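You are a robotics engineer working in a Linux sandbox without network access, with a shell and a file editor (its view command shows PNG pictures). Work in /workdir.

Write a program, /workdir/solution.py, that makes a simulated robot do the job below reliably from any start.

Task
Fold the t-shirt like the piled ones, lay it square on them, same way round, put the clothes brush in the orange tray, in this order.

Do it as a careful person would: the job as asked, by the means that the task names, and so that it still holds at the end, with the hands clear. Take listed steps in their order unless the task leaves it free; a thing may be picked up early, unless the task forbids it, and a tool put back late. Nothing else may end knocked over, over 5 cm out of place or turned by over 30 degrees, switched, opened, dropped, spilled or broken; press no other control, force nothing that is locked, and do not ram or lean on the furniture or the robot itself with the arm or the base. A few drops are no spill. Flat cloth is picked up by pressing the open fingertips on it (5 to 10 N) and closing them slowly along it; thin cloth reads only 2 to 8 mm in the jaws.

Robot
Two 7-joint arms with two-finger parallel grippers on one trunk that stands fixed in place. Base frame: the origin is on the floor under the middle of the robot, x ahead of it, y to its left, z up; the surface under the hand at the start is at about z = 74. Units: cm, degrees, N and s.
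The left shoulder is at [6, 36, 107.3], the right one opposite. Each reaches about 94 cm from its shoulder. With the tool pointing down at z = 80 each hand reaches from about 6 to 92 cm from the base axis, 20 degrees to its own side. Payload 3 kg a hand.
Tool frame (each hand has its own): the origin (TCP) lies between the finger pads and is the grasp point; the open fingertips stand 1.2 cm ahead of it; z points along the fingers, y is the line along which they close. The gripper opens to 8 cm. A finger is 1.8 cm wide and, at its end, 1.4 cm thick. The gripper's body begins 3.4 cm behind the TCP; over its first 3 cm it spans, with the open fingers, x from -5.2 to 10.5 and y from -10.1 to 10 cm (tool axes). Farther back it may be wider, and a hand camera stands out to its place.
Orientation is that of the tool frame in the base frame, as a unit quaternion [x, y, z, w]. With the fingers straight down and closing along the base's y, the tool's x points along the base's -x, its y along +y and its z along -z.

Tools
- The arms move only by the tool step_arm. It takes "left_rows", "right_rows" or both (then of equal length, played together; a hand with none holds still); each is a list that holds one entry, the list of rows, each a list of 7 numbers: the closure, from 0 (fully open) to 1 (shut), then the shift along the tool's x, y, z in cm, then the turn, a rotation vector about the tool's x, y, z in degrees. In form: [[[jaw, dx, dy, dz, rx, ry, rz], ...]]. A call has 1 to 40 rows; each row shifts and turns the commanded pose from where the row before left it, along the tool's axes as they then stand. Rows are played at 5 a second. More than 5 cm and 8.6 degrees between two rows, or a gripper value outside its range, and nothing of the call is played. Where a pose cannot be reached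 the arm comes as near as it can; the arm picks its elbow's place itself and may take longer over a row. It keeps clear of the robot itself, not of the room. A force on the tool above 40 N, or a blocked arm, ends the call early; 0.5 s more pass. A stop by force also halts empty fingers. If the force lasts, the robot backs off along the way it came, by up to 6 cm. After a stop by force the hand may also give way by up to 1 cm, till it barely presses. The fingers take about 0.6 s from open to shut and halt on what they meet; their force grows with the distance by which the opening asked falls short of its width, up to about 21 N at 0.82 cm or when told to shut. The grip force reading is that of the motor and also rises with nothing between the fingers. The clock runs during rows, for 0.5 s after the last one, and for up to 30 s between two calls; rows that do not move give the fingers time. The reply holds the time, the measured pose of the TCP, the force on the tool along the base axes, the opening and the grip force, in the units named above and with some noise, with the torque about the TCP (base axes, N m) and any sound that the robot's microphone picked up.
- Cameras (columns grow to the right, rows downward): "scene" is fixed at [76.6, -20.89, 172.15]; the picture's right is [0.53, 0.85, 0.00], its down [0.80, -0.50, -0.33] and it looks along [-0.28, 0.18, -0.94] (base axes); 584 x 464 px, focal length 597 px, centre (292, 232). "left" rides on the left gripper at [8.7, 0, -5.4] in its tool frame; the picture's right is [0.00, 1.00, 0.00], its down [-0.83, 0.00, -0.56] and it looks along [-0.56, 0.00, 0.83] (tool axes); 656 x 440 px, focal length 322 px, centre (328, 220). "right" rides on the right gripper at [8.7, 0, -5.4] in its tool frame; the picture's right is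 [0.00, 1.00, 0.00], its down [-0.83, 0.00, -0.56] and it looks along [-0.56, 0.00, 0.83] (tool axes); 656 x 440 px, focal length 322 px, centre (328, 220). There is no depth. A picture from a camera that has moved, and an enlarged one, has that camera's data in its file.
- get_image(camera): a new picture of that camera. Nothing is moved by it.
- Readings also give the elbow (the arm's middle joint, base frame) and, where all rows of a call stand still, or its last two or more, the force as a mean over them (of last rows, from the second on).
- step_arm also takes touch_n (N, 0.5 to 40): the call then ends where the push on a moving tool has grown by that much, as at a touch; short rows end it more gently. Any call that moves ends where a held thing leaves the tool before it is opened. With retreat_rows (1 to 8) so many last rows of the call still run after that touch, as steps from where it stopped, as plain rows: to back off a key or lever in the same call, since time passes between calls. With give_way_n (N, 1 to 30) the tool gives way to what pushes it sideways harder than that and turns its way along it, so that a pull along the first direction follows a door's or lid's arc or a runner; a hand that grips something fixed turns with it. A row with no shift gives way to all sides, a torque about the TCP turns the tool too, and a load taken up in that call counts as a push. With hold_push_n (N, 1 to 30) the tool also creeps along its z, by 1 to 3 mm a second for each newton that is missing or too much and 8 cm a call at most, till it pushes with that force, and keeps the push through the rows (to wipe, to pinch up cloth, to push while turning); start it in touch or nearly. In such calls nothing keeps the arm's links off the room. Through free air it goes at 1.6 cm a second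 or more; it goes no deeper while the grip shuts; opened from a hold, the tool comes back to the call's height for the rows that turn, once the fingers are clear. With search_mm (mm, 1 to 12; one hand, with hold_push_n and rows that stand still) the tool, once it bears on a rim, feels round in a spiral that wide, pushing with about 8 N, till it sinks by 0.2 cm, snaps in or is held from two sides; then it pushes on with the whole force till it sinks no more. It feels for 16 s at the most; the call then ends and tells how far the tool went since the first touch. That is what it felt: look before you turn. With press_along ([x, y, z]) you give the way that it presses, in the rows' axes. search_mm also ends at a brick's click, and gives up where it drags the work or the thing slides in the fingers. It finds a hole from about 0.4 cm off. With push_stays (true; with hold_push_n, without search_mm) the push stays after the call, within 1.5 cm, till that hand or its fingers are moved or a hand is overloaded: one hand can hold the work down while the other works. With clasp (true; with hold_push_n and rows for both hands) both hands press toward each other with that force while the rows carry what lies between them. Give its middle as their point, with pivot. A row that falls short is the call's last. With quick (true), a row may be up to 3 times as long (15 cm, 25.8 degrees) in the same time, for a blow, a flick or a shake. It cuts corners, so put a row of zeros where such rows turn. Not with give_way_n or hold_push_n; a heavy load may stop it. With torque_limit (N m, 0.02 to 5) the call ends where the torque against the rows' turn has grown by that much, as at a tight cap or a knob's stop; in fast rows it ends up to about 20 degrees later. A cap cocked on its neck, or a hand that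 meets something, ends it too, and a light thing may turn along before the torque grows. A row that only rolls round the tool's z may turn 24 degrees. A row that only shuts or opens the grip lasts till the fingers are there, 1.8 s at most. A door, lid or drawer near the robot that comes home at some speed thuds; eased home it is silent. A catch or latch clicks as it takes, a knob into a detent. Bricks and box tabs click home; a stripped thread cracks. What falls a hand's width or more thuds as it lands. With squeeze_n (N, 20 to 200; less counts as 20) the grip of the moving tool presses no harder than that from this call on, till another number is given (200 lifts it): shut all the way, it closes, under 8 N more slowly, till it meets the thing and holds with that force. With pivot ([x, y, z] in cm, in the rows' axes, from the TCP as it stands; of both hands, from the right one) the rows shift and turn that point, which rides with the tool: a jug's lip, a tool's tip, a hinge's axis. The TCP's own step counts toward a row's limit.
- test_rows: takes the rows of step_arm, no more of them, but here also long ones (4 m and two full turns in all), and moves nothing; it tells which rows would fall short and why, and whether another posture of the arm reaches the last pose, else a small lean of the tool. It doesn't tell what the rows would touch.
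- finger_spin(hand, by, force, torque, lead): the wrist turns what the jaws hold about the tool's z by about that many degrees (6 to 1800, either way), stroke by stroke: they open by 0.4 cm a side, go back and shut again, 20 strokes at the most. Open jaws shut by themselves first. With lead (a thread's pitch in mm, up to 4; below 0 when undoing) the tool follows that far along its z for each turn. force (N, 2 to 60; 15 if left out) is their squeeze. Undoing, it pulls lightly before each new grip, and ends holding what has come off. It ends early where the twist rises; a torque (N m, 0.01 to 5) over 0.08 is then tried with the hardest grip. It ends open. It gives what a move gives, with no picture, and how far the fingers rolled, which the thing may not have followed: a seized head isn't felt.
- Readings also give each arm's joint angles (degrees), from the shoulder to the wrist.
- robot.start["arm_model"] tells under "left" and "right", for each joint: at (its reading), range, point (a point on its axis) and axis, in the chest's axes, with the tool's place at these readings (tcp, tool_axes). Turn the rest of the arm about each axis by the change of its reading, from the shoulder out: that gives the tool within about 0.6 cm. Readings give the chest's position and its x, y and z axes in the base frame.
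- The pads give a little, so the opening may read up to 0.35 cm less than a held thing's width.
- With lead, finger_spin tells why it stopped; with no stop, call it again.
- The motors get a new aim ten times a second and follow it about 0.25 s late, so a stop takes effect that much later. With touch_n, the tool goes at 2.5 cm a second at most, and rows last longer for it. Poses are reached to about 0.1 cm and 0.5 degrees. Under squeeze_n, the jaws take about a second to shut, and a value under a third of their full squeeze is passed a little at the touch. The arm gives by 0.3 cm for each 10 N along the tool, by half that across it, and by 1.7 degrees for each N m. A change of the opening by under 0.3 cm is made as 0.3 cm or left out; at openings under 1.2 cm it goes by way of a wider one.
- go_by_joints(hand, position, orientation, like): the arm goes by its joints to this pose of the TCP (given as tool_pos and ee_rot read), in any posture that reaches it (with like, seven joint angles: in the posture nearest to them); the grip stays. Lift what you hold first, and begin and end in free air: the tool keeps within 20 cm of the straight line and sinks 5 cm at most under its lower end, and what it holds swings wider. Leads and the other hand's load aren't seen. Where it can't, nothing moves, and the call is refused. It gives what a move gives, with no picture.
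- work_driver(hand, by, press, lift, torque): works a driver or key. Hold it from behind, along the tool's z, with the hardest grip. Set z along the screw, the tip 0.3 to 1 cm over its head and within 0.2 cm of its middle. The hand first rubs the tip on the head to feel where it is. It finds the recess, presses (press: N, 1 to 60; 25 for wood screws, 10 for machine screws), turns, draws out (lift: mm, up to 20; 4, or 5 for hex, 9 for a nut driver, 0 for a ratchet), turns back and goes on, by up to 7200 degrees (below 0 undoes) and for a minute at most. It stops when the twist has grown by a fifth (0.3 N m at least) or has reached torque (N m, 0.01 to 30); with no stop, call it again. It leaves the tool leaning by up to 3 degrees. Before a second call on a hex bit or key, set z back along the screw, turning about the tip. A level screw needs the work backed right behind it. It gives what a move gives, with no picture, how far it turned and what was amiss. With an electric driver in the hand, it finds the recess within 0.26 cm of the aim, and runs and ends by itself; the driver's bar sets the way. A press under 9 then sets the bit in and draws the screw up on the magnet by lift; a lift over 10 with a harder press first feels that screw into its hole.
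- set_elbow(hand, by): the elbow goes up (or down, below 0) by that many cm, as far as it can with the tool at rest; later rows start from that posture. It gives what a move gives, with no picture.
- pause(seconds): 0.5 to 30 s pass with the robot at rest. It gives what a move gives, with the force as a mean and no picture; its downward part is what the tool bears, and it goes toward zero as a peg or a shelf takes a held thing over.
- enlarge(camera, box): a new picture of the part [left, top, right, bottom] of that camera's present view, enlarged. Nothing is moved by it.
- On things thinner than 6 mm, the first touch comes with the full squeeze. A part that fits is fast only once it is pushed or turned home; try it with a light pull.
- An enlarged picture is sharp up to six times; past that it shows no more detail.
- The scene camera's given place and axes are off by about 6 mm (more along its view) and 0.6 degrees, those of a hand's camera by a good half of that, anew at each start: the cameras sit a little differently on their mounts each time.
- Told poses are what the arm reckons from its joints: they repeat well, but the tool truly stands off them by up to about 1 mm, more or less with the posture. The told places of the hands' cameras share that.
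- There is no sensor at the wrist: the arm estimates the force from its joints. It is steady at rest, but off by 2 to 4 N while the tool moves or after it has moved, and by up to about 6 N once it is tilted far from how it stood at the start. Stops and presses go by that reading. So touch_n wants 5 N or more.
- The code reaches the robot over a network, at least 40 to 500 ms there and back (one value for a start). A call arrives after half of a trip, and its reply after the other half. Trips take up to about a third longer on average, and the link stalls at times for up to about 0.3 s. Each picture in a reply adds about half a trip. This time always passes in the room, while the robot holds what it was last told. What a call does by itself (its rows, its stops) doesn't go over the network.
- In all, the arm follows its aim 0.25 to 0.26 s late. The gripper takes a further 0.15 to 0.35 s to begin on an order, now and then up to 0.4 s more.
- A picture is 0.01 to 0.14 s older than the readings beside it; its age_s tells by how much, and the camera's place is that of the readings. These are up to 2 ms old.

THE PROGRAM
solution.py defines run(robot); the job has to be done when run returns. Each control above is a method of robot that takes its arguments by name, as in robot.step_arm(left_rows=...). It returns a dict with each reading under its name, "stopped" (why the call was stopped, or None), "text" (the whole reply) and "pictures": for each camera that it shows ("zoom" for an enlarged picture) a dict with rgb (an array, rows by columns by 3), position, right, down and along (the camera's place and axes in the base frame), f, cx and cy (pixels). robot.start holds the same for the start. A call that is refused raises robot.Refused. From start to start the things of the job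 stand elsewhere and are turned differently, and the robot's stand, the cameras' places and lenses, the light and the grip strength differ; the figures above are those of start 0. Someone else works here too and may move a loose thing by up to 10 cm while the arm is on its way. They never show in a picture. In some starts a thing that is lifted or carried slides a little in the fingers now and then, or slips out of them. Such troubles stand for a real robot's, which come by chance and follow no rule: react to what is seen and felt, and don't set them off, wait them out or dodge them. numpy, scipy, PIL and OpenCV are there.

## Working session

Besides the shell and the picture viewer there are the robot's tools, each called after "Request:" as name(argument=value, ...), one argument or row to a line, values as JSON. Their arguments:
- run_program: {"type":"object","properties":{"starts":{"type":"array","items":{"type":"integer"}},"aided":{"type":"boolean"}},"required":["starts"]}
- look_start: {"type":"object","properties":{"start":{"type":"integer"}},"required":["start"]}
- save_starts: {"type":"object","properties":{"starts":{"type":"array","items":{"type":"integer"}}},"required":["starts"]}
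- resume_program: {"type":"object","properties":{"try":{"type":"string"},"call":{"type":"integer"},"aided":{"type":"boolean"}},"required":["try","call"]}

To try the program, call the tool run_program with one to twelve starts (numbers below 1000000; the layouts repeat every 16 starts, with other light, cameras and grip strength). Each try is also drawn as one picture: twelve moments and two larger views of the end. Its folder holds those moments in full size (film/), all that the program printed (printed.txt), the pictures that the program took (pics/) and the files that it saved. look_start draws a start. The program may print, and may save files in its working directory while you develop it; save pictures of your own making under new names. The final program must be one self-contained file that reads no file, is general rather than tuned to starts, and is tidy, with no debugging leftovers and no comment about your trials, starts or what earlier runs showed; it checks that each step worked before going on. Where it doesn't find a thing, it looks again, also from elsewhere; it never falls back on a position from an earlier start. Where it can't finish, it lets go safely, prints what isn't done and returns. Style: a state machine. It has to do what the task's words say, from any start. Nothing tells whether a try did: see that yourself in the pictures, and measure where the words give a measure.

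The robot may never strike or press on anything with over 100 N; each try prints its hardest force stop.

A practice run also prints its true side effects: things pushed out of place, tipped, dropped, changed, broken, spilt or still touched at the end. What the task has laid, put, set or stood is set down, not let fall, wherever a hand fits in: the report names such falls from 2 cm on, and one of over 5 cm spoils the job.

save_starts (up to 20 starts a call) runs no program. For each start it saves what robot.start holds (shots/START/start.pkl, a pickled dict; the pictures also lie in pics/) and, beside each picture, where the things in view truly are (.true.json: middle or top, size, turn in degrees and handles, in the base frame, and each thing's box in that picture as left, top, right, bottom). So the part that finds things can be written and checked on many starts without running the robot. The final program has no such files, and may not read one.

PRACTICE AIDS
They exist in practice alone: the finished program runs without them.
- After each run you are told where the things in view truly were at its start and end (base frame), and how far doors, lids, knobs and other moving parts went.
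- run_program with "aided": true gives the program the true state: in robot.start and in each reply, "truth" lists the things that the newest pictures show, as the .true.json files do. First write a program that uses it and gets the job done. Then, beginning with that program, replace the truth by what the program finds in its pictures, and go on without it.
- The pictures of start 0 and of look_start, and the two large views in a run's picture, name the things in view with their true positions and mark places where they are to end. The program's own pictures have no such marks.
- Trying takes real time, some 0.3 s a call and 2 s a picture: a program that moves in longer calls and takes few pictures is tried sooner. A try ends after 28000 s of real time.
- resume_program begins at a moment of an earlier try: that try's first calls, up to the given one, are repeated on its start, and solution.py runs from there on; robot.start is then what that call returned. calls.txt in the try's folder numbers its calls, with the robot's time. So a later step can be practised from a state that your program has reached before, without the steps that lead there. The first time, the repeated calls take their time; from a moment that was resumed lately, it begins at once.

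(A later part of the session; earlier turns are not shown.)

View /workdir/tmp/a.png

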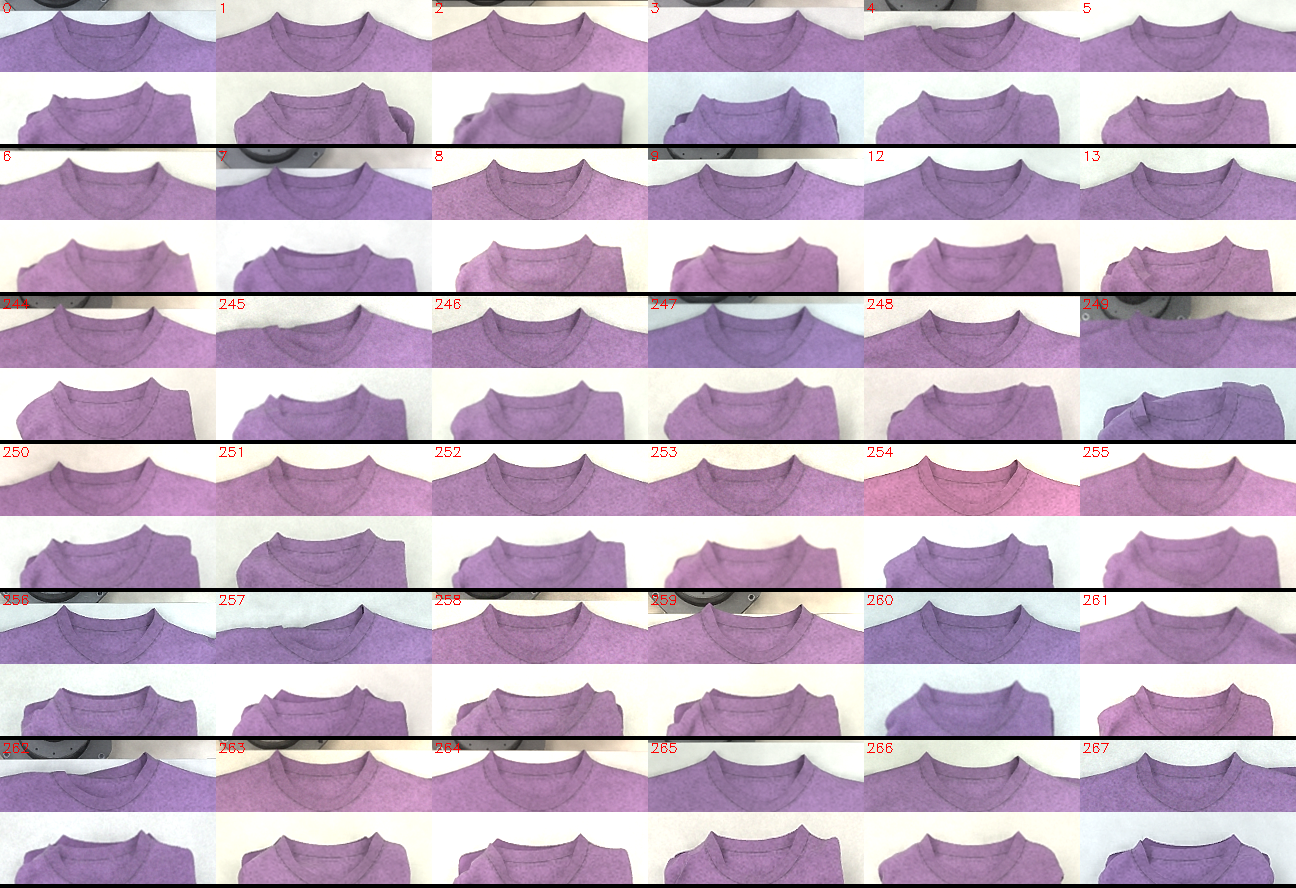

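```bash
cd /workdir; cmp solution.py dev/main_v17.py && echo same_v17; cmp solution.py dev/main.py && echo same_main; wc -l solution.py; python3 -m py_compile solution.py && echo compiles; grep -n "open(\|pickle\|truth\|imwrite\|\.save(" solution.py; ls dev/*.py | head -80
```

```text
same_v17
same_main
1070 solution.py
compiles
dev/ba.py
dev/brushtest.py
dev/brushview.py
dev/btest.py
dev/build.py
dev/cmp.py
dev/crease.py
dev/e1.py
dev/e10.py
dev/e11.py
dev/e12.py
dev/e13.py
dev/e14.py
dev/e15.py
dev/e16.py
dev/e17.py
dev/e18.py
dev/e19.py
dev/e2.py
dev/e20.py
dev/e21.py
dev/e22.py
dev/e23.py
dev/e24.py
dev/e25.py
dev/e26.py
dev/e27.py
dev/e28.py
dev/e29.py
dev/e3.py
dev/e30.py
dev/e31.py
dev/e32.py
dev/e4.py
dev/e5.py
dev/e6.py
dev/e7.py
dev/e8.py
dev/e9.py
dev/ends.py
dev/endview.py
dev/feat.py
dev/final.py
dev/gripw.py
dev/hmap.py
dev/htest.py
dev/lib0.py
dev/main.py
dev/main_v1.py
dev/main_v10.py
dev/main_v11.py
dev/main_v12.py
dev/main_v13.py
dev/main_v14.py
dev/main_v15.py
dev/main_v16.py
dev/main_v17.py
dev/main_v2.py
dev/main_v3.py
dev/main_v4.py
dev/main_v5.py
dev/main_v6.py
dev/main_v7.py
dev/main_v8.py
dev/main_v9.py
dev/miss.py
dev/mkres.py
dev/psh.py
dev/ptest.py
dev/r1.py
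dev/r2.py
dev/rbuild.py
dev/reg.py
dev/rel.py
dev/relview.py
dev/seattest.py
dev/sheet.py
dev/st.py
dev/stab.py
dev/summ.py
```

```bash
cd /workdir; sed -n 1,420p solution.py
```

```text
"""Fold the t-shirt, lay it square on the pile, then put the clothes brush in the tray.

The shirt is lifted by its shoulders and laid down folded in half. Both hands then take it
along one side fold and lay it on the pile in a to-and-fro sweep that turns both sides
under, and one hand smooths it out. The left arm cannot reach the pile, so the pile is slid
near for this and slid back afterwards. Units are cm, degrees and N, in the base frame.
"""
import math
import re
from collections import Counter, namedtuple

import cv2
import numpy as np
from scipy.ndimage import map_coordinates
from scipy.optimize import minimize
from scipy.spatial.transform import Rotation

# The robot.
HANDS = ("left", "right")
SHOULDER = {"left": np.array([6.0, 36.0, 107.3]), "right": np.array([6.0, -36.0, 107.3])}
REST = {"left": np.array([46.0, 36.0, 106.0]), "right": np.array([46.0, -40.0, 106.0])}
REST_POSTURE = [0, -18, 0, 140, 0, 58, 0]
CAMERA_MOUNT = np.array([8.7, 0.0, -5.4])
SPAN_MIN, SPAN_MAX = 27.0, 69.0  # from shoulder to wrist

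# The table, and the parts of it where the cameras begin to search.
TABLE = 74.0
LEFT_PART, MIDDLE_PART, RIGHT_PART = (np.array([x, y, TABLE]) for x, y in ((52, 20), (35, -30), (54, -76)))

# Half of the flat shirt's top edge, as (depth behind the collar's points, distance from the middle).
SEAM = np.array([(2.6, 0), (2.4, 3), (2.0, 5), (1.3, 6.5), (0, 7.8), (1.7, 9), (2.3, 10),
                 (4.0, 14), (5.7, 18), (6.6, 20), (7.85, 22)])
SHIRT_LENGTH, SHIRT_HALF_WIDTH = 68.5, 24.5
PRINT_DEPTH = 22.5  # from the collar's points to the middle of the print
# Half of a piled shirt's outline, as (distance toward the collar, distance from the middle).
PILED = np.array([(-18.2, 0), (-18.2, 5), (-17.6, 12.5), (-16.5, 13.7), (13.5, 13.8), (14.7, 13),
                  (15.3, 10), (17.1, 7), (15.9, 4), (15.7, 0)])
PILE_LENGTH, PILE_WIDTH, PILE_TOP = 37.2, 28.6, TABLE + 5.9
BRUSH_SIZE = (11.0, 3.8, 3.6)
TRAY_SIZE = (18.0, 11.0, 3.5)

# Folding in half.
FOLDED_LENGTH = 36.0
SHOULDER_GRIP = (9.1, 22.0)  # depth behind the collar's points, distance from the middle
SHOULDER_BITE = 1.55  # from that grip to the edge of the cloth
HEM_LANDING, HEM_DRAG, HEM_DEPTH = 5.4, 16.0, 5.6  # measured from where the collar is to lie
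HEM_PLAY = 2.7  # how far the shoulders may follow a hem that lands off its place

# Turning the sides under.
SIDE_FOLD = 12.2  # from the shirt's middle to the line along which it is held
SEAM_GRIP, FOLD_GRIP = (4.4, 8.0), (2.4, 6.0)  # distance from that line's end, opening of the fingers
STRETCH, SPREAD, SKEW = 0.5, 4.0, 1.5  # the held line: pull at each end, lean of the tools along it, its slope
# The sweep over the pile: shift toward its collars, distance from its right side, height over it,
# turn of the held line, and the lean of the left and right tools.
SWEEP = [(1.9, 23.0, 48.2, -30.0, 35, 0),
         (1.9, 15.0, 42.2, -1.0, 57, -8),
         (1.9, 12.0, 36.2, 0.0, 52, -4),
         (1.9, 2.1, 25.7, 0.0, 50, 10),
         (1.4, 8.8, 20.6, 0.0, 45, 20),
         (0.5, 16.5, 12.5, -1.0, 40, 30),
         (-0.3, 23.1, 6.0, -2.5, 40, 40),
         (-0.6, 25.2, 3.5, -2.5, 40, 40)]
STATION_TURN, STATION_X = -3.5, (51.5, 54.0)  # how the pile stands when both arms can sweep over it

# Smoothing. Spots are given as (distance toward the collar, distance to the left) from the pile's middle.
THICK_SPOTS = [(0, -4), (-5, -6)]
RIM_SPOTS = [(11, -11), (0, -11), (-11, -11), (-12, -4), (-12, 4), (-11, 11), (0, 11), (11, 11)]
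# Both sides and the folded end: the way outward, the span in which the edge should lie, the stroke per cm outside it.
EDGES = [(90, (14.2, 15.3), 1.7), (-90, (13.7, 15.3), 1.7), (180, (0, 19.3), 1.0)]
TOLERANCE, MOST_CREASED = 2.5, 8.0

FOLD, STOW = "fold the t-shirt neatly and lay it square on the pile", "put the brush in the tray"
RETURN_PILE, RETURN_TRAY = "put the pile back", "put the tray back"

Place = namedtuple("Place", "at turn")
HalfFold = namedtuple("HalfFold", "seam_end fold_end length askew")


class Trouble(Exception):
    """A step that cannot be completed."""


# ---------------------------------------------------------------- geometry

def unit(bearing):
    return np.array([math.cos(math.radians(bearing)), math.sin(math.radians(bearing)), 0.0])


def bearing_of(vector):
    return math.degrees(math.atan2(vector[1], vector[0]))


def wrap(angle, period=360.0):
    return (angle + period / 2) % period - period / 2


def level(point, z):
    return np.array([point[0], point[1], z], float)


def apart(a, b):
    return math.hypot(a[0] - b[0], a[1] - b[1])


def matches(place, other, distance, angle):
    """Whether two places of an oblong thing differ by less than this distance and angle."""
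    return apart(place.at, other.at) < distance and abs(wrap(place.turn - other.turn, 180)) < angle


def covers(place, size, point, margin=0.0):
    """Whether an oblong of this length and width, with a margin round it, covers the point."""
    return all(abs((point - place.at) @ unit(place.turn + 90 * k)) < size[k] / 2 + margin for k in (0, 1))


def spot(place, ahead, left, z):
    """The point at these distances ahead of and to the left of a place, at height z."""
    return level(place.at + ahead * unit(place.turn) + left * unit(place.turn + 90), z)


def leaning(toward, by):
    """The turn that leans the fingertips of a hanging tool toward a bearing."""
    return Rotation.from_rotvec(unit(toward - 90) * math.radians(by))


def tool(yaw, lean=0.0, toward=None):
    """A hanging tool. At yaw 0 it closes along y and has its camera on the robot's side."""
    hanging = Rotation.from_euler("yz", [180, yaw], degrees=True)
    return leaning(yaw if toward is None else toward, lean) * hanging


def arm_span(hand, point, turn):
    """How far the arm has to stretch from shoulder to wrist for this pose."""
    axis = turn.apply([0, 0, 1])
    wrist = point - 20.7 * axis - SHOULDER[hand]
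    along = wrist @ axis
    return math.hypot(along, math.sqrt(max(wrist @ wrist - along ** 2, 0)) - 8.8)


def within_reach(hand, point, turn):
    """The pose, with the tool leaned just enough for the arm to take it."""
    outward = bearing_of(point - SHOULDER[hand])
    if arm_span(hand, point, turn) < SPAN_MIN:
        turns = [turn * Rotation.from_euler("y", by, degrees=True) for by in range(26)]
    else:
        turns = [leaning(outward, by) * turn for by in range(70)]
    for candidate in turns:
        if SPAN_MIN <= arm_span(hand, point, candidate) <= SPAN_MAX:
            return point, candidate
    return point, turns[-1]


def viewpoint(hand, target, height, yaw):
    """A pose whose camera sees the target clear of the fingers, from as steeply above as can be."""
    for back in range(3, 70, 2):
        turn = tool(yaw, math.degrees(math.atan2(back, height)) - 23)
        point = target + [0, 0, height] - back * unit(yaw) - turn.apply(CAMERA_MOUNT)
        if arm_span(hand, point, turn) < SPAN_MAX - 2:
            break
    return point, turn


# ---------------------------------------------------------------- vision

def solid(mask):
    """The patches of a mask, each filled out to its convex hull."""
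    mask = cv2.morphologyEx(mask.astype(np.uint8), cv2.MORPH_CLOSE, np.ones((3, 3)))
    filled = np.zeros(mask.shape, np.float32)
    for contour in cv2.findContours(mask, cv2.RETR_EXTERNAL, cv2.CHAIN_APPROX_SIMPLE)[0]:
        cv2.fillConvexPoly(filled, cv2.convexHull(contour), 1.0)
    return filled


class View:
    """One picture, with its colours measured against the bare table's."""

    def __init__(self, picture):
        self.picture = picture
        self.light = np.log(cv2.GaussianBlur(picture["rgb"].astype(np.float32), (0, 0), 0.8) + 8)
        green = self.light[..., 1]
        red, blue = self.light[..., 0] - green, self.light[..., 2] - green
        plain = (red + blue < 0.22) & (np.abs(red - blue) < 0.45)
        if plain.any():
            plain &= green >= np.median(green[plain])
            red, green, blue = (channel - np.median(channel[plain]) for channel in (red, green, blue))
        purple = np.where(blue > 0.03, red + blue, 0)
        full = np.median(purple[purple > 0.25]) if (purple > 0.25).any() else 1.0
        self.cloth = np.clip((purple / full - 0.2) / 0.6, 0, 1)
        orange = (red > 0.36) & (blue < -0.2)
        fringe = cv2.dilate(orange.astype(np.uint8), np.ones((5, 5))) > 0
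        wood = (red > 0.02) & (blue < -0.14) & (red + blue < 0) & ~fringe
        bristles = (green < -0.65) & (red < 0.3) & (blue < 0.05) & ~fringe
        self.orange, self.wood, self.upturned = solid(orange), solid(wood), solid(wood | bristles)

    def sample(self, layer, points):
        """The layer's values where these points of the room appear; 0 outside the picture."""
        camera = self.picture
        rays = np.asarray(points, float) - camera["position"]
        scale = camera["f"] / np.maximum(rays @ camera["along"], 1e-3)
        column = camera["cx"] - 0.5 + scale * (rays @ camera["right"])
        row = camera["cy"] - 0.5 + scale * (rays @ camera["down"])
        return map_coordinates(layer, [row, column], order=1)

    def footprint(self, layer, x, y, heights):
        """How surely a body of this colour stands over (x, y) at all these heights."""
        x, y = np.broadcast_arrays(x, y)
        return np.min([self.sample(layer, np.stack([x, y, np.full(x.shape, z)], -1)) for z in heights], axis=0)

    def cloth_ends(self, start, heading, limit):
        """Distance from start, which lies on cloth, to where the cloth ends in this direction."""
        steps = np.arange(0, limit, 0.1)
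        bare = self.sample(self.cloth, start + steps[:, None] * unit(heading)) < 0.5
        bare = np.convolve(bare, np.ones(8), "valid") > 7.5
        return steps[np.argmax(bare)] if bare.any() else limit


def fit_outline(view, half, heights, around, within, turns):
    """The place where a mirrored outline best parts cloth from table, and how well it does (0 to 1)."""
    line = np.vstack([half[:0:-1] * [1, -1], half]) @ [1, 1j]
    run_up = np.r_[0, np.cumsum(np.abs(np.diff(line)))]
    line = np.interp(np.arange(0, run_up[-1], 0.8), run_up, line)
    inward = -1j * np.diff(line) / np.abs(np.diff(line))
    line = (line[1:] + line[:-1]) / 2

    def score(x, y, turn, gap, every=1):
        sides = np.array([line + gap * inward, line - gap * inward])[:, ::every]
        points = np.asarray(x + 1j * y)[..., None, None] + sides * np.exp(1j * math.radians(turn))
        cloth = view.footprint(view.cloth, points.real, points.imag, heights).mean(-1)
        return cloth[..., 0] - cloth[..., 1]

    x, y = np.meshgrid(*[np.arange(c - within, c + within + 0.1) for c in around[:2]])
    coarse = np.array([score(x, y, turn, 1.3, 3) for turn in turns])
    k, i, j = np.unravel_index(coarse.argmax(), coarse.shape)
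    best = np.array([x[i, j], y[i, j], turns[k]], float)
    best = minimize(lambda p: -sum(score(*p, gap) for gap in (0.15, 0.4, 0.8, 1.3)), best, method="Nelder-Mead",
                    options={"initial_simplex": best + np.vstack([np.zeros(3), np.diag([0.8, 0.8, 3.0])]),
                             "xatol": 0.02, "fatol": 0.002}).x
    return Place(level(best, 0), best[2]), float(score(*best, 1.0))


def find_collar(view, around, within):
    """The middle between the collar's points of the loose shirt, turned toward its hem."""
    place, quality = fit_outline(view, SEAM, [TABLE + 0.25], around, within, np.arange(-36, 37, 4))
    return place if quality > 0.8 else None


def find_pile(view, around, within, top=PILE_TOP - 0.6, least=0.6):
    """The pile's middle, turned toward its collars."""
    place, quality = fit_outline(view, PILED, [TABLE + 1, top], around, within, np.arange(-36, 37, 4))
    return place if quality > least else None


def find_print(view, around):
    """The middle of the white print on the chest of a shirt that lies about here."""
    x, y = np.meshgrid(around[0] + np.arange(-18, 18, 0.2), around[1] + np.arange(-18, 18, 0.2))
    green, cloth = (view.footprint(layer, x, y, [around[2]]) for layer in (view.light[..., 1], view.cloth))
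    if (cloth > 0.6).mean() < 0.2:
        return None
    shirt = cv2.morphologyEx((cloth > 0.6).astype(np.uint8), cv2.MORPH_CLOSE, np.ones((15, 15)))
    white = np.clip(green - np.median(green[cloth > 0.6]) - 0.2, 0, 0.3) * (cloth < 0.8)
    white *= cv2.erode(shirt, np.ones((7, 7)))
    middle = around
    for _ in range(6):
        weight = white * (np.hypot(x - middle[0], y - middle[1]) < 9)
        if weight.sum() < 25:
            return None
        middle = np.array([np.average(x, weights=weight), np.average(y, weights=weight), 0])
    return middle


def find_half_fold(view, around):
    """The shirt folded in half, with both ends of the line where its right side is to be turned under."""
    mark = find_print(view, level(around + [PRINT_DEPTH, 0, 0], TABLE + 0.9))
    if mark is None:
        return None
    collar = Place(mark - [PRINT_DEPTH, 0, 0], 0.0)
    seam = np.interp(SIDE_FOLD, SEAM[:, 1], SEAM[:, 0])
    length = 29 + view.cloth_ends(spot(collar, 29, -SIDE_FOLD, TABLE + 1.2), 0, 18)
    side = 15 + view.cloth_ends(spot(collar, length - 3.5, -15, TABLE + 0.8), -90, 16)
    seam_end = spot(collar, seam, -SIDE_FOLD, 0)
    fold_end = spot(collar, length, -SIDE_FOLD - np.clip(side - SHIRT_HALF_WIDTH, -3, 3), 0)
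    right, left = (view.cloth_ends(spot(collar, 8, across, TABLE + 0.4), 180, 10) for across in (-15, 15))
    return HalfFold(seam_end, fold_end, apart(seam_end, fold_end) + seam, np.clip(right - left, -1.5, 1.5))


def find_box(view, layer, heights, size, slack):
    """The place of the patch of this colour, seen whole, that best fits a length and width."""
    cell = 0.2
    y, x = np.meshgrid(np.arange(-40, 80, cell), np.arange(12, 100, cell))
    mask = (view.footprint(layer, x, y, heights) > 0.5).astype(np.uint8)
    disc = cv2.getStructuringElement(cv2.MORPH_ELLIPSE, (5, 5))
    mask = cv2.morphologyEx(mask, cv2.MORPH_OPEN, disc)
    seen = (view.footprint(np.ones_like(layer), x, y, heights) > 0.5).astype(np.uint8)
    seen = cv2.erode(seen, disc, borderValue=0)
    best, least = None, slack
    for contour in cv2.findContours(mask, cv2.RETR_EXTERNAL, cv2.CHAIN_APPROX_NONE)[0]:
        corners = cv2.boxPoints(cv2.minAreaRect(contour))[:, ::-1] * cell + [x[0, 0], y[0, 0]]
        short, long = sorted(np.diff(corners[:3], axis=0), key=np.linalg.norm)
        misfit = max(abs(np.linalg.norm(long) - size[0]), abs(np.linalg.norm(short) - size[1]))
        if misfit < least and seen[contour[:, 0, 1], contour[:, 0, 0]].all():
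            best, least = Place(level(corners.mean(0), 0), wrap(bearing_of(long), 180)), misfit
    return best


def find_brush(view, foot=TABLE):
    """The brush with its wooden back up, or else rolled over."""
    top = foot + BRUSH_SIZE[2] - 0.2
    return (find_box(view, view.wood, [foot + 2.2, top], BRUSH_SIZE, 2.6)
            or find_box(view, view.upturned, [foot + 0.3, top], BRUSH_SIZE, 1.6))


def find_tray(view):
    return find_box(view, view.orange, [TABLE + 1.5, TABLE + TRAY_SIZE[2]], TRAY_SIZE, 3.0)


def centred(view, grasp, heading):
    """Whether half of the gripped brush juts out from the grasp point in this direction."""
    steps = np.arange(0, 9, 0.1)
    wood = view.sample(view.wood, grasp + steps[:, None] * unit(heading)) > 0.5
    return abs(steps[wood].max(initial=0) - BRUSH_SIZE[0] / 2) < 1.8


def same_seat(before, after):
    """Whether the held brush covers the same part of two pictures from the hand that holds it."""
    middle = round(before.picture["cx"])
    first, second = (view.wood[:, middle - 90:middle + 90] > 0.5 for view in (before, after))
    return (first & second).sum() >= 0.8 * (first | second).sum()


def find_table_edge(view, collar):
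    """The x of the table's near edge: the first straight line between the collar and the robot."""
    x, y = np.meshgrid(collar.at[0] - np.arange(0.5, 10, 0.1), collar.at[1] + np.arange(-24, 25.0))
    strip = np.array([view.footprint(view.light[..., c], x, y, [TABLE]) for c in range(3)])
    step = np.abs(np.median(strip[..., 6:] - strip[..., :-6], axis=1)).sum(0)
    if step.max() < 0.06:
        return collar.at[0] - 1
    first = np.argmax(step > 0.06)
    return x[0, first + np.argmax(step[first:first + 8]) + 3]


def squaring_stroke(view, pile, along, across, inward):
    """The stroke over this spot of the laid shirt that takes the edges near it to those of the pile.

    A stroke toward the middle slackens the cloth, so it is no longer than `inward`.
    """
    offset = 0.85 * (spot(pile, along, across, 0) - pile.at)
    middle, stroke = level(pile.at + offset, PILE_TOP + 1.5), np.zeros(3)
    for outward, span, gain in EDGES:
        heading = pile.turn + outward
        inside = offset @ unit(heading)
        if inside > 9:
            ends = [view.cloth_ends(middle + k * unit(heading + 90), heading, 14) for k in range(-4, 5)]
            edge = inside + np.percentile(ends, 75)
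            stroke += np.clip(gain * (np.clip(edge, *span) - edge), -inward, 2) * unit(heading)
    return stroke


def overhang(view, pile):
    """How far the cloth seen from above reaches past the pile's sides and ends."""
    top = PILE_TOP + 1.5
    probes = [(spot(pile, along, side * 11, top), pile.turn + side * 90, PILE_WIDTH / 2 - 11)
              for side in (1, -1) for along in range(-16, 17, 2)]
    probes += [(spot(pile, end * 12, across, top), pile.turn + 90 - end * 90, PILE_LENGTH / 2 - 12)
               for end in (1, -1) for across in range(-12, 13, 2)]
    return max(view.cloth_ends(start, heading, 20) - inside for start, heading, inside in probes)


def creased_area(view, pile):
    """How many square cm of the laid shirt, below its collar and beside its print, lie in the shade of a crease."""
    cell = 0.2
    along, across = np.meshgrid(np.arange(-16, 8, cell), np.arange(-12, 12, cell))
    points = pile.at + along[..., None] * unit(pile.turn) + across[..., None] * unit(pile.turn + 90)
    green = view.footprint(view.light[..., 1], points[..., 0], points[..., 1], [PILE_TOP + 1.5])
    green -= np.median(green)
    unprinted = cv2.erode((green < 0.2).astype(np.uint8), np.ones((7, 7))) > 0
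    shade = cv2.GaussianBlur(np.minimum(green, 0.1), (0, 0), 1.5)
    furrows = cv2.morphologyEx(shade, cv2.MORPH_BLACKHAT, np.ones((15, 15))) > 0.14
    return (unprinted & furrows).sum() * cell ** 2


# ---------------------------------------------------------------- motion

class Arms:
    """Both arms, driven through way points given as (position, orientation) in the base frame."""

    def __init__(self, robot):
        self.robot, self.now = robot, robot.start
        self.closure = dict.fromkeys(HANDS, 0.0)

    def order(self, control, **arguments):
        """Call a control and keep fresh readings. Tells whether the call went through."""
        try:
            self.now = getattr(self.robot, control)(**arguments)
        except self.robot.Refused:
            self.now = self.robot.pause(seconds=0.5)
            return False
        return True

    def at(self, hand):
        return np.array(self.now[hand + "_tool_pos"], float)

    def turn(self, hand):
        return Rotation.from_quat(self.now[hand + "_ee_rot"])

    def width(self, hand):
        return self.now[hand + "_grip_width"]

    def rows(self, ways, step):
        """Rows through the way points for each hand, and the way point that each row leads to."""
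        last = {hand: (self.at(hand), self.turn(hand)) for hand in ways}
        rows, leads_to = {hand: [] for hand in ways}, []
        for index, goals in enumerate(zip(*ways.values())):
            legs = {hand: (goal[0] - last[hand][0], (last[hand][1].inv() * goal[1]).as_rotvec(degrees=True))
                    for hand, goal in zip(ways, goals)}
            count = max(math.ceil(max(np.linalg.norm(shift) / step, np.linalg.norm(spin) / 8.4, 1))
                        for shift, spin in legs.values())
            for hand, (shift, spin) in legs.items():
                for k in range(count):
                    axes = last[hand][1] * Rotation.from_rotvec(spin * k / count, degrees=True)
                    rows[hand].append([self.closure[hand], *(axes.inv().apply(shift) / count).tolist(),
                                       *(spin / count).tolist()])
```

Request:
run_program(
  starts=[268,269,270,271,272,273,274,275,276,277,278,279],
)

```text
start 268: the program ran to its end; ended at 308 s after 163 calls; force stops 0; side effects: none; picture: runs/096_start268/film.png
truly, at the start (base frame, cm): purple t-shirt middle [51.8, -34.4, 75.1], its own corners (two of the hem, then the upper outer ends) [[50.0, -20.6, 77.4], [81.7, -30.1, 74.2], [42.6, -3.9, 74.1], [52.4, -67.8, 74.1]], the middle of its top edge [30.2, -40.2, 74.2], 53% lying open; clothes brush middle [38.6, 11.5, 75.8], turned -23.0 degrees; crew tray top [67.0, 10.0, 74.4], turned -90.0 degrees; orange tray middle [67.0, 10.0, 75.7], turned -90.0 degrees
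truly, at the end (base frame, cm): purple t-shirt middle [44.2, -86.2, 81.2], its own corners (two of the hem, then the upper outer ends) [[56.7, -83.7, 80.2], [53.1, -85.6, 81.2], [49.6, -86.6, 80.0], [50.0, -88.8, 81.9]], the middle of its top edge [62.7, -84.3, 80.0], 27% lying open; clothes brush middle [65.5, 9.0, 76.2], turned -90.0 degrees; crew tray top [66.0, 9.9, 74.4], turned -90.0 degrees
The job is done.

start 269: the program ran to its end; ended at 377 s after 201 calls; force stops 1, the hardest at 40 N; side effects: none; picture: runs/096_start269/film.png
truly, at the start (base frame, cm): purple t-shirt middle [46.8, -14.4, 75.1], its own corners (two of the hem, then the upper outer ends) [[45.1, -0.6, 77.4], [76.7, -10.1, 74.2], [37.6, 16.1, 74.1], [47.4, -47.8, 74.1]], the middle of its top edge [25.2, -20.2, 74.2], 53% lying open; clothes brush middle [28.9, 25.3, 75.8], turned -168.0 degrees; crew tray top [62.0, 30.0, 74.4], turned -90.0 degrees; orange tray middle [62.0, 30.0, 75.7], turned -90.0 degrees
truly, at the end (base frame, cm): purple t-shirt middle [40.7, -68.5, 81.1], its own corners (two of the hem, then the upper outer ends) [[53.2, -67.4, 80.0], [51.3, -70.8, 80.0], [44.0, -68.4, 80.0], [48.4, -72.0, 80.4]], the middle of its top edge [59.2, -70.6, 80.0], 28% lying open; clothes brush middle [62.4, 29.7, 76.3], turned -90.0 degrees; crew tray top [62.1, 30.1, 74.4], turned -90.0 degrees; orange tray middle [62.1, 30.1, 75.7], turned -90.0 degrees; folded purple t-shirt middle [43.7, -67.8, 78.9], turned -101.0 degrees; folded purple t-shirt middle [43.9, -67.2, 76.9], turned -99.0 degrees; folded purple t-shirt middle [43.2, -67.7, 75.0], turned -102.0 degrees
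The job is done.

start 270: the program ran to its end; ended at 353 s after 165 calls; force stops 0; side effects: none; picture: runs/096_start270/film.png
truly, at the start (base frame, cm): purple t-shirt middle [61.8, -24.4, 75.1], its own corners (two of the hem, then the upper outer ends) [[60.1, -10.6, 77.4], [91.7, -20.1, 74.2], [52.6, 6.1, 74.1], [62.4, -57.8, 74.1]], the middle of its top edge [40.2, -30.2, 74.2], 53% lying open; clothes brush middle [47.9, 17.1, 75.8], turned -75.0 degrees; crew tray top [77.0, 20.0, 74.4], turned -90.0 degrees; orange tray middle [77.0, 20.0, 75.7], turned -90.0 degrees
truly, at the end (base frame, cm): purple t-shirt middle [54.3, -74.5, 81.2], its own corners (two of the hem, then the upper outer ends) [[66.4, -74.1, 80.1], [64.6, -76.6, 80.0], [58.0, -76.9, 80.0], [60.5, -80.0, 81.3]], the middle of its top edge [73.3, -76.1, 80.0], 28% lying open; clothes brush middle [77.3, 20.1, 76.2], turned -90.0 degrees; crew tray top [77.2, 20.0, 74.4], turned -90.0 degrees; folded purple t-shirt middle [57.7, -73.9, 78.9], turned -102.0 degrees
The job is done.

start 271: the program ran to its end; ended at 332 s after 171 calls; force stops 0; side effects: none; picture: runs/096_start271/film.png
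truly, at the start (base frame, cm): purple t-shirt middle [62.5, -27.8, 75.1], its own corners (two of the hem, then the upper outer ends) [[60.8, -14.0, 77.4], [92.5, -23.6, 74.2], [53.4, 2.7, 74.3], [63.0, -61.2, 74.1]], the middle of its top edge [40.9, -33.5, 74.2], 53% lying open; clothes brush middle [56.6, 5.9, 75.8], turned -3.0 degrees; crew tray top [77.0, 15.0, 74.4], turned -90.0 degrees; orange tray middle [77.0, 15.0, 75.7], turned -90.0 degrees
truly, at the end (base frame, cm): purple t-shirt middle [57.0, -79.1, 81.1], its own corners (two of the hem, then the upper outer ends) [[68.6, -76.3, 80.0], [67.4, -80.4, 80.0], [61.8, -80.1, 80.0], [64.4, -83.3, 81.3]], the middle of its top edge [75.9, -75.7, 80.0], 29% lying open; clothes brush middle [77.4, 15.3, 76.2], turned -90.0 degrees; crew tray top [77.2, 14.8, 74.4], turned -90.0 degrees
The job is done.

start 272: the program ran to its end; ended at 348 s after 175 calls; force stops 0; side effects: none; picture: runs/096_start272/film.png
truly, at the start (base frame, cm): purple t-shirt middle [63.6, -33.6, 75.1], its own corners (two of the hem, then the upper outer ends) [[61.9, -19.8, 77.4], [93.6, -29.3, 74.2], [54.4, -3.1, 74.1], [64.2, -67.0, 74.1]], the middle of its top edge [42.0, -39.3, 74.2], 53% lying open; clothes brush middle [58.6, 3.2, 75.8], turned 172.0 degrees; crew tray top [77.0, 10.0, 74.4], turned -90.0 degrees; orange tray middle [77.0, 10.0, 75.7], turned -90.0 degrees
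truly, at the end (base frame, cm): purple t-shirt middle [54.0, -86.8, 81.2], its own corners (two of the hem, then the upper outer ends) [[65.8, -83.2, 80.1], [65.2, -85.7, 81.0], [58.6, -84.7, 80.0], [59.7, -89.3, 81.4]], the middle of its top edge [72.2, -82.1, 80.0], 28% lying open; clothes brush middle [77.6, 9.4, 76.2], turned 91.0 degrees; crew tray top [77.2, 10.0, 74.4], turned -90.0 degrees
The job is done.

start 273: the program ran to its end; ended at 389 s after 173 calls; force stops 1, the hardest at 40 N; side effects: none; picture: runs/096_start273/film.png
truly, at the start (base frame, cm): purple t-shirt middle [48.0, -17.5, 75.1], its own corners (two of the hem, then the upper outer ends) [[46.2, -3.7, 77.4], [77.9, -13.1, 74.2], [38.7, 12.9, 74.1], [48.8, -50.9, 74.1]], the middle of its top edge [26.4, -23.4, 74.2], 53% lying open; clothes brush middle [41.1, 28.7, 75.8], turned 164.0 degrees; crew tray top [62.0, 25.0, 74.4], turned -90.0 degrees; orange tray middle [62.0, 25.0, 75.7], turned -90.0 degrees
truly, at the end (base frame, cm): purple t-shirt middle [45.0, -72.9, 81.0], its own corners (two of the hem, then the upper outer ends) [[56.1, -64.5, 80.0], [58.5, -69.6, 80.0], [49.7, -72.3, 80.0], [51.8, -74.1, 81.0]], the middle of its top edge [61.8, -66.5, 80.0], 28% lying open; clothes brush middle [62.3, 24.6, 76.2], turned 90.0 degrees; crew tray top [62.2, 25.0, 74.4], turned -90.0 degrees; orange tray middle [62.2, 25.0, 75.7], turned -90.0 degrees; folded purple t-shirt middle [47.2, -71.0, 78.9], turned -73.0 degrees; folded purple t-shirt middle [47.1, -70.4, 76.9], turned -72.0 degrees; folded purple t-shirt middle [48.2, -70.9, 75.0], turned -74.0 degrees
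The job is done.

start 274: the program ran to its end; ended at 342 s after 180 calls; force stops 0; side effects: none; picture: runs/096_start274/film.png
truly, at the start (base frame, cm): purple t-shirt middle [61.8, -19.4, 75.1], its own corners (two of the hem, then the upper outer ends) [[60.0, -5.6, 77.4], [91.7, -15.1, 74.2], [52.6, 11.1, 74.1], [62.4, -52.8, 74.1]], the middle of its top edge [40.2, -25.2, 74.2], 53% lying open; clothes brush middle [63.0, 28.0, 75.8], turned -25.0 degrees; crew tray top [77.0, 25.0, 74.4], turned -90.0 degrees; orange tray middle [77.0, 25.0, 75.7], turned -90.0 degrees
truly, at the end (base frame, cm): purple t-shirt middle [57.0, -72.5, 81.1], its own corners (two of the hem, then the upper outer ends) [[71.1, -69.0, 80.0], [69.5, -72.7, 80.0], [62.3, -72.9, 80.0], [63.7, -74.7, 80.8]], the middle of its top edge [75.0, -72.0, 80.0], 28% lying open; clothes brush middle [77.7, 25.4, 76.2], turned -89.0 degrees; crew tray top [77.3, 24.9, 74.4], turned -90.0 degrees; folded purple t-shirt middle [59.3, -72.0, 78.9], turned -94.0 degrees; folded purple t-shirt middle [59.5, -71.5, 76.9], turned -93.0 degrees
The job is done.

start 275: the program ran to its end; ended at 344 s after 165 calls; force stops 0; side effects: none; picture: runs/096_start275/film.png
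truly, at the start (base frame, cm): purple t-shirt middle [63.1, -28.2, 75.1], its own corners (two of the hem, then the upper outer ends) [[61.2, -14.4, 77.4], [93.0, -23.7, 74.2], [53.7, 2.2, 74.1], [64.0, -61.6, 74.1]], the middle of its top edge [41.5, -34.2, 74.2], 53% lying open; clothes brush middle [47.3, 12.5, 75.8], turned -86.0 degrees; crew tray top [77.0, 15.0, 74.4], turned -90.0 degrees; orange tray middle [77.0, 15.0, 75.7], turned -90.0 degrees
truly, at the end (base frame, cm): purple t-shirt middle [52.9, -80.0, 81.1], its own corners (two of the hem, then the upper outer ends) [[63.3, -79.7, 80.4], [62.0, -82.0, 80.0], [58.0, -83.3, 80.0], [58.7, -84.3, 81.0]], the middle of its top edge [71.5, -82.8, 80.0], 29% lying open; clothes brush middle [76.1, 14.9, 76.2], turned -90.0 degrees; crew tray top [76.5, 14.8, 74.4], turned -90.0 degrees
The job is done.

start 276: the program ran to its end; ended at 366 s after 165 calls; force stops 0; side effects: none; picture: runs/096_start276/film.png
truly, at the start (base frame, cm): purple t-shirt middle [55.3, -23.1, 75.1], its own corners (two of the hem, then the upper outer ends) [[53.7, -9.2, 77.4], [85.3, -19.0, 74.2], [46.4, 7.5, 74.1], [55.7, -56.5, 74.1]], the middle of its top edge [33.6, -28.7, 74.2], 53% lying open; clothes brush middle [48.0, 19.1, 75.8], turned 22.0 degrees; crew tray top [72.0, 20.0, 74.4], turned -90.0 degrees; orange tray middle [72.0, 20.0, 75.7], turned -90.0 degrees
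truly, at the end (base frame, cm): purple t-shirt middle [50.9, -77.7, 81.2], its own corners (two of the hem, then the upper outer ends) [[62.7, -74.6, 80.1], [61.4, -76.8, 80.0], [57.0, -75.9, 80.0], [58.3, -80.8, 81.2]], the middle of its top edge [69.7, -76.9, 80.0], 27% lying open; clothes brush middle [71.5, 19.6, 76.2], turned 90.0 degrees; crew tray top [71.7, 19.9, 74.4], turned -90.0 degrees; orange tray middle [71.7, 19.9, 75.7], turned -90.0 degrees
The job is done.

start 277: the program ran to its end; ended at 361 s after 166 calls; force stops 0; side effects: none; picture: runs/096_start277/film.png
truly, at the start (base frame, cm): purple t-shirt middle [51.8, -19.4, 75.1], its own corners (two of the hem, then the upper outer ends) [[50.0, -5.6, 77.4], [81.7, -15.1, 74.2], [42.6, 11.1, 74.1], [52.4, -52.8, 74.1]], the middle of its top edge [30.2, -25.2, 74.2], 53% lying open; clothes brush middle [55.6, 33.0, 75.8], turned 79.0 degrees; crew tray top [67.0, 25.0, 74.4], turned -90.0 degrees; orange tray middle [67.0, 25.0, 75.7], turned -90.0 degrees
truly, at the end (base frame, cm): purple t-shirt middle [42.9, -71.7, 81.2], its own corners (two of the hem, then the upper outer ends) [[52.4, -68.4, 81.4], [53.6, -71.0, 80.0], [46.7, -71.4, 79.9], [51.8, -74.0, 81.2]], the middle of its top edge [61.9, -70.4, 80.0], 28% lying open; clothes brush middle [66.3, 24.7, 76.2], turned 90.0 degrees; crew tray top [66.6, 24.9, 74.4], turned -90.0 degrees; orange tray middle [66.6, 24.9, 75.7], turned -90.0 degrees; folded purple t-shirt middle [46.6, -70.1, 78.9], turned -89.0 degrees; folded purple t-shirt middle [46.8, -69.4, 76.9], turned -88.0 degrees; folded purple t-shirt middle [46.3, -69.9, 75.0], turned -91.0 degrees
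The job is done.

start 278: the program ran to its end; ended at 313 s after 163 calls; force stops 0; side effects: none; picture: runs/096_start278/film.png
truly, at the start (base frame, cm): purple t-shirt middle [56.8, -29.4, 75.1], its own corners (two of the hem, then the upper outer ends) [[55.0, -15.6, 77.4], [86.7, -25.1, 74.2], [47.6, 1.1, 74.1], [57.4, -62.8, 74.1]], the middle of its top edge [35.2, -35.2, 74.2], 53% lying open; clothes brush middle [46.6, 9.2, 75.8], turned -176.0 degrees; crew tray top [72.0, 15.0, 74.4], turned -90.0 degrees; orange tray middle [72.0, 15.0, 75.7], turned -90.0 degrees
truly, at the end (base frame, cm): purple t-shirt middle [53.5, -79.1, 81.1], its own corners (two of the hem, then the upper outer ends) [[62.3, -77.2, 80.6], [65.1, -80.8, 80.4], [56.8, -80.6, 80.0], [59.0, -80.8, 81.7]], the middle of its top edge [72.3, -78.2, 80.0], 28% lying open; clothes brush middle [72.0, 14.8, 76.2], turned -90.0 degrees; crew tray top [71.9, 15.1, 74.4], turned -90.0 degrees
The job is done.

start 279: the program ran to its end; ended at 366 s after 174 calls; force stops 0; side effects: none; picture: runs/096_start279/film.png
truly, at the start (base frame, cm): purple t-shirt middle [61.8, -24.4, 75.1], its own corners (two of the hem, then the upper outer ends) [[60.0, -10.6, 77.4], [91.7, -20.1, 74.2], [52.6, 6.1, 74.1], [62.4, -57.8, 74.1]], the middle of its top edge [40.2, -30.2, 74.2], 53% lying open; clothes brush middle [60.7, 17.6, 75.8], turned -176.0 degrees; crew tray top [77.0, 20.0, 74.4], turned -90.0 degrees; orange tray middle [77.0, 20.0, 75.7], turned -90.0 degrees
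truly, at the end (base frame, cm): purple t-shirt middle [61.9, -74.9, 81.2], its own corners (two of the hem, then the upper outer ends) [[75.1, -70.9, 80.0], [72.5, -73.2, 80.0], [65.3, -73.4, 80.0], [70.6, -78.7, 80.8]], the middle of its top edge [80.4, -74.9, 80.0], 27% lying open; clothes brush middle [77.5, 20.3, 76.2], turned -90.0 degrees; crew tray top [77.2, 20.0, 74.4], turned -90.0 degrees
The job is done.
```

```bash
cd /workdir/dev; python3 final.py 96 back; cat final.py; python3 ends.py 96 2>&1 | tail -20
```

```text
start     le  leM   ri  riM   fo  foM   co    px   py
096_268  14.1 14.8 13.5 14.2 18.3 19.6 17.0 -0.8 -0.6
096_269  14.0 14.8 14.7 15.0 17.9 18.6 17.4 -0.4 -0.3
096_270  13.8 14.8 13.9 14.3 18.6 19.2 17.6 -0.3  1.1
096_271  13.4 14.8 15.2 15.4 18.7 19.2 17.3 -0.7  0.4
096_272  13.7 14.2 14.6 14.9 18.7 19.0 17.6 -0.3 -0.6
096_273  14.2 15.2 14.7 15.2 18.6 19.2 17.7 -0.5 -0.3
096_274  14.1 14.6 14.5 14.9 18.2 18.4 17.4  0.3 -0.0
096_275  14.0 14.5 15.2 15.8 18.2 19.2 17.4 -0.2  0.3
096_276  13.7 14.3 13.8 14.1 19.0 19.4 17.3 -0.3 -1.2
096_277  13.8 14.1 14.7 15.6 18.9 20.0 16.8 -0.4  0.7
096_278  14.2 14.5 14.9 15.3 17.5 17.8 18.6  1.6  0.1
096_279  13.6 14.5 13.9 14.1 18.4 19.6 16.9 -0.7 -0.1
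from viz import *
import main as M, os
def rights(d):
    calls=[l.split() for l in open(d+'/calls.txt')]
    fs=[f for f in sorted(glob.glob(d+'/pics/*.png')) if not f.split('/')[-1].startswith('000')]
    n=lambda f:int(f.split('/')[-1][:3])
    # the check picture: first right picture after the two left ones of grip_side
    k=[i for i in range(3,len(fs)) if fs[i].endswith('right.png') and fs[i-1].endswith('left.png') and fs[i-2].endswith('left.png') and n(fs[i-1])-n(fs[i-2])==1 and n(fs[i])-n(fs[i-1])>15][-1]
    before=[f for f in fs[:k] if f.endswith('right.png')][-1]
    if 'def smooth_out' in open(d+'/solution.py').read(): k+=int(os.environ.get('K',2))
    return before,fs[k],[f for f in fs[k:] if f.endswith('right.png')][-1]
def draw(p,pile,s,label):
    C=pile.at; xr=(C[0]-23,C[0]+23); yr=(C[1]-19,C[1]+19)
    im=ortho(p,81.3,xr,yr,s,grid=False)
    im=np.clip(im.astype(float)*(150/np.median(im[im.shape[0]//3:2*im.shape[0]//3,im.shape[1]//3:2*im.shape[1]//3,2])),0,255).astype(np.uint8)
    P=[M.spot(pile,i*18.6,j*14.3,0)[:2] for i,j in ((1,1),(1,-1),(-1,-1),(-1,1))]
    cv2.polylines(im,[np.array([[(yr[1]-y)*s,(xr[1]-x)*s] for x,y in P],np.int32)],True,(0,255,0),1)
    cv2.putText(im,label,(4,14),0,.5,(255,0,0),1); return im
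if __name__=='__main__':
    ims=[]; print('start     le  leM   ri  riM   fo  foM   co    px   py')
    for d in [d for r in sys.argv[1].split(',') for d in sorted(glob.glob(f'/workdir/runs/{int(r):03d}_*'),key=lambda d:int(d.split('start')[-1]))]:
        try: a,b,c=map(load,rights(d))
        except IndexError: print(d,'no check picture'); continue
        pile=M.find_pile(M.View(a),np.array([53,-37,0]),14); v=M.View(b); pt=pile.turn
        due=M.spot(pile,-4.4,0,81.4); m=M.find_print(v,due)-due
        ex=lambda sd:[11+v.cloth_ends(M.spot(pile,al,sd*11,81.3),pt+sd*90,10) for al in np.arange(-15,13.1,1)]
        le,ri=ex(1),ex(-1); fo=[12+v.cloth_ends(M.spot(pile,-12,ac,81.3),pt+180,12) for ac in range(-12,13)]; co=[12+v.cloth_ends(M.spot(pile,12,ac,80.3),pt,12) for ac in range(-13,14)]
        print(d[14:].replace('start','').ljust(8),*[f'{x:4.1f}' for x in (np.median(le),max(le),np.median(ri),max(ri),np.median(fo),max(fo),max(co),m@M.unit(pt),m@M.unit(pt+90))])
        if len(sys.argv)>2 and sys.argv[2]=='back':
            pile=M.find_pile(M.View(c),np.array([54,-74,0]),22,top=M.PILE_TOP+1.2,least=0.2); b=c
        ims.append(draw(b,pile,8.5,d.split('start')[1]))
    save('a',tile(ims,4))
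```

View /workdir/tmp/a.png

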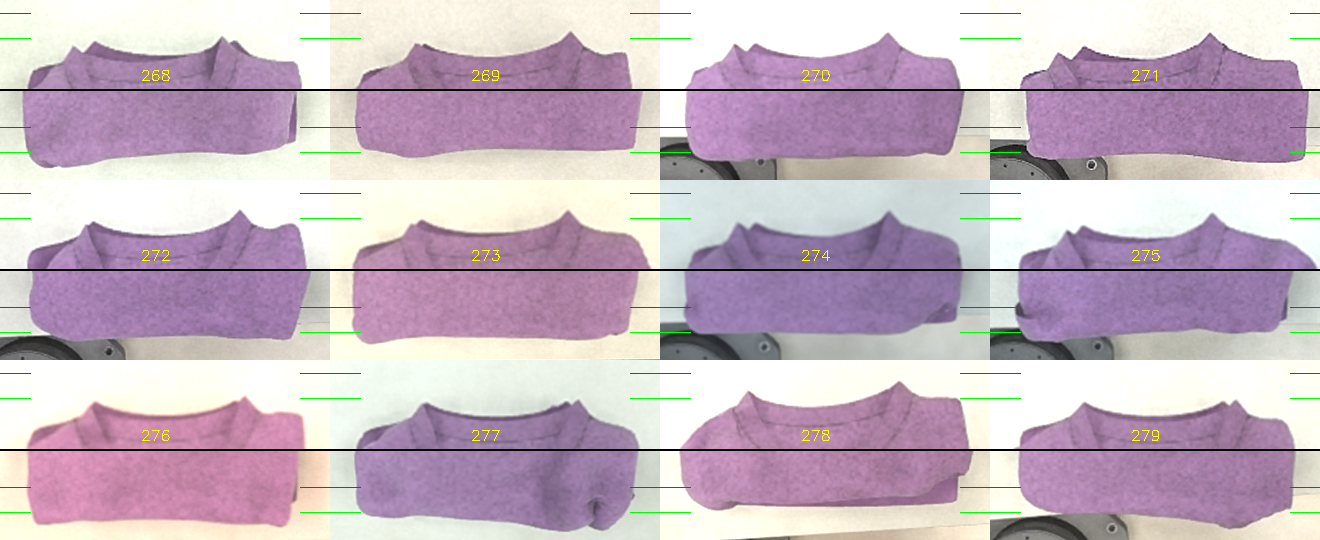

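```bash
cd /workdir/dev; cat ends.py; ls -la /workdir/tmp/*.png | tail -8
```

```text
from final import *
import re
def own_end(v,pile):
    al,ac=np.meshgrid(np.arange(-21,-11,0.1),np.arange(-12,12.1,0.4))
    P=pile.at+al[...,None]*M.unit(pile.turn)+ac[...,None]*M.unit(pile.turn+90)
    g=v.footprint(v.light[...,1],P[...,0],P[...,1],[81.3]); return g
def pics(d):
    if os.path.exists(d+'/log.txt'):
        m=re.findall(r'half \S+ pile \[(\S+), (\S+)\] (\S+)',open(d+'/log.txt').read())[-1]; pile=M.Place(np.array([float(m[0]),float(m[1]),0]),float(m[2]))
        return pile,load(sorted(glob.glob(d+'/snap_*_end_right.pkl'))[-1])
    a,b,c=map(load,rights(d)); return M.find_pile(M.View(a),np.array([53,-37,0]),14),b
if __name__=='__main__':
  ims=[]
  for d in [d for r in sys.argv[1].split(',') for d in sorted(glob.glob(f'/workdir/runs/{int(r):03d}_*'),key=lambda d:int(d.split('start')[-1]))]:
    pile,p=pics(d); v=M.View(p); S=10
    def strip(a0,a1,z):
        ac,al=np.meshgrid(np.arange(16.5,-16.5,-1/S),np.arange(a1,a0,-1/S))
        P=pile.at+al[...,None]*M.unit(pile.turn)+ac[...,None]*M.unit(pile.turn+90)+[0,0,z]
        uv=(proj(p,P)-.5).astype(np.float32); im=cv2.remap(p['rgb'],uv[...,0],uv[...,1],cv2.INTER_CUBIC)
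        return im
    im=np.vstack([strip(12,21,80.4),strip(-21,-12,81.0)]); im=np.clip(im*(170/np.median(im[95:110,100:230,2])),0,255).astype(np.uint8)
    for a,c in ((17.1,(0,255,0)),(19.6,(255,0,0))): cv2.line(im,(0,int((21-a)*S)),(30,int((21-a)*S)),c,1); cv2.line(im,(300,int((21-a)*S)),(330,int((21-a)*S)),c,1)
    for a,c in ((-18.2,(0,255,0)),(-15.7,(255,0,0))): cv2.line(im,(0,int(90+(-12-a)*S)),(30,int(90+(-12-a)*S)),c,1); cv2.line(im,(300,int(90+(-12-a)*S)),(330,int(90+(-12-a)*S)),c,1)
    im[89:91]=0; cv2.putText(im,d.split('start')[1],(140,80),0,.5,(255,255,0),1); ims.append(im)
    if 'truth' in p and p['truth']:
        t=[t for t in p['truth'] if t['name']=='folded purple t-shirt']
        if t and d.endswith(('2','3')): print(d[14:],[np.round([(np.array(x['centre'])-pile.at)@M.unit(pile.turn),(np.array(x['centre'])-pile.at)@M.unit(pile.turn+90)],1).tolist() for x in t])
  save('a',tile(ims,4))
-rw-r--r-- 1 agent agent 2023654 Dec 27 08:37 /workdir/tmp/a79.png
-rw-r--r-- 1 agent agent 1982860 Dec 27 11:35 /workdir/tmp/b.png
-rw-r--r-- 1 agent agent  696798 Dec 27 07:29 /workdir/tmp/b5.png
-rw-r--r-- 1 agent agent  729186 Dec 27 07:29 /workdir/tmp/b6.png
-rw-r--r-- 1 agent agent 2474432 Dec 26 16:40 /workdir/tmp/m0.png
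-rw-r--r-- 1 agent agent 2468311 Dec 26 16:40 /workdir/tmp/m1.png
-rw-r--r-- 1 agent agent 2554785 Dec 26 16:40 /workdir/tmp/m2.png
-rw-r--r-- 1 agent agent 2480669 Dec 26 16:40 /workdir/tmp/m3.png
```

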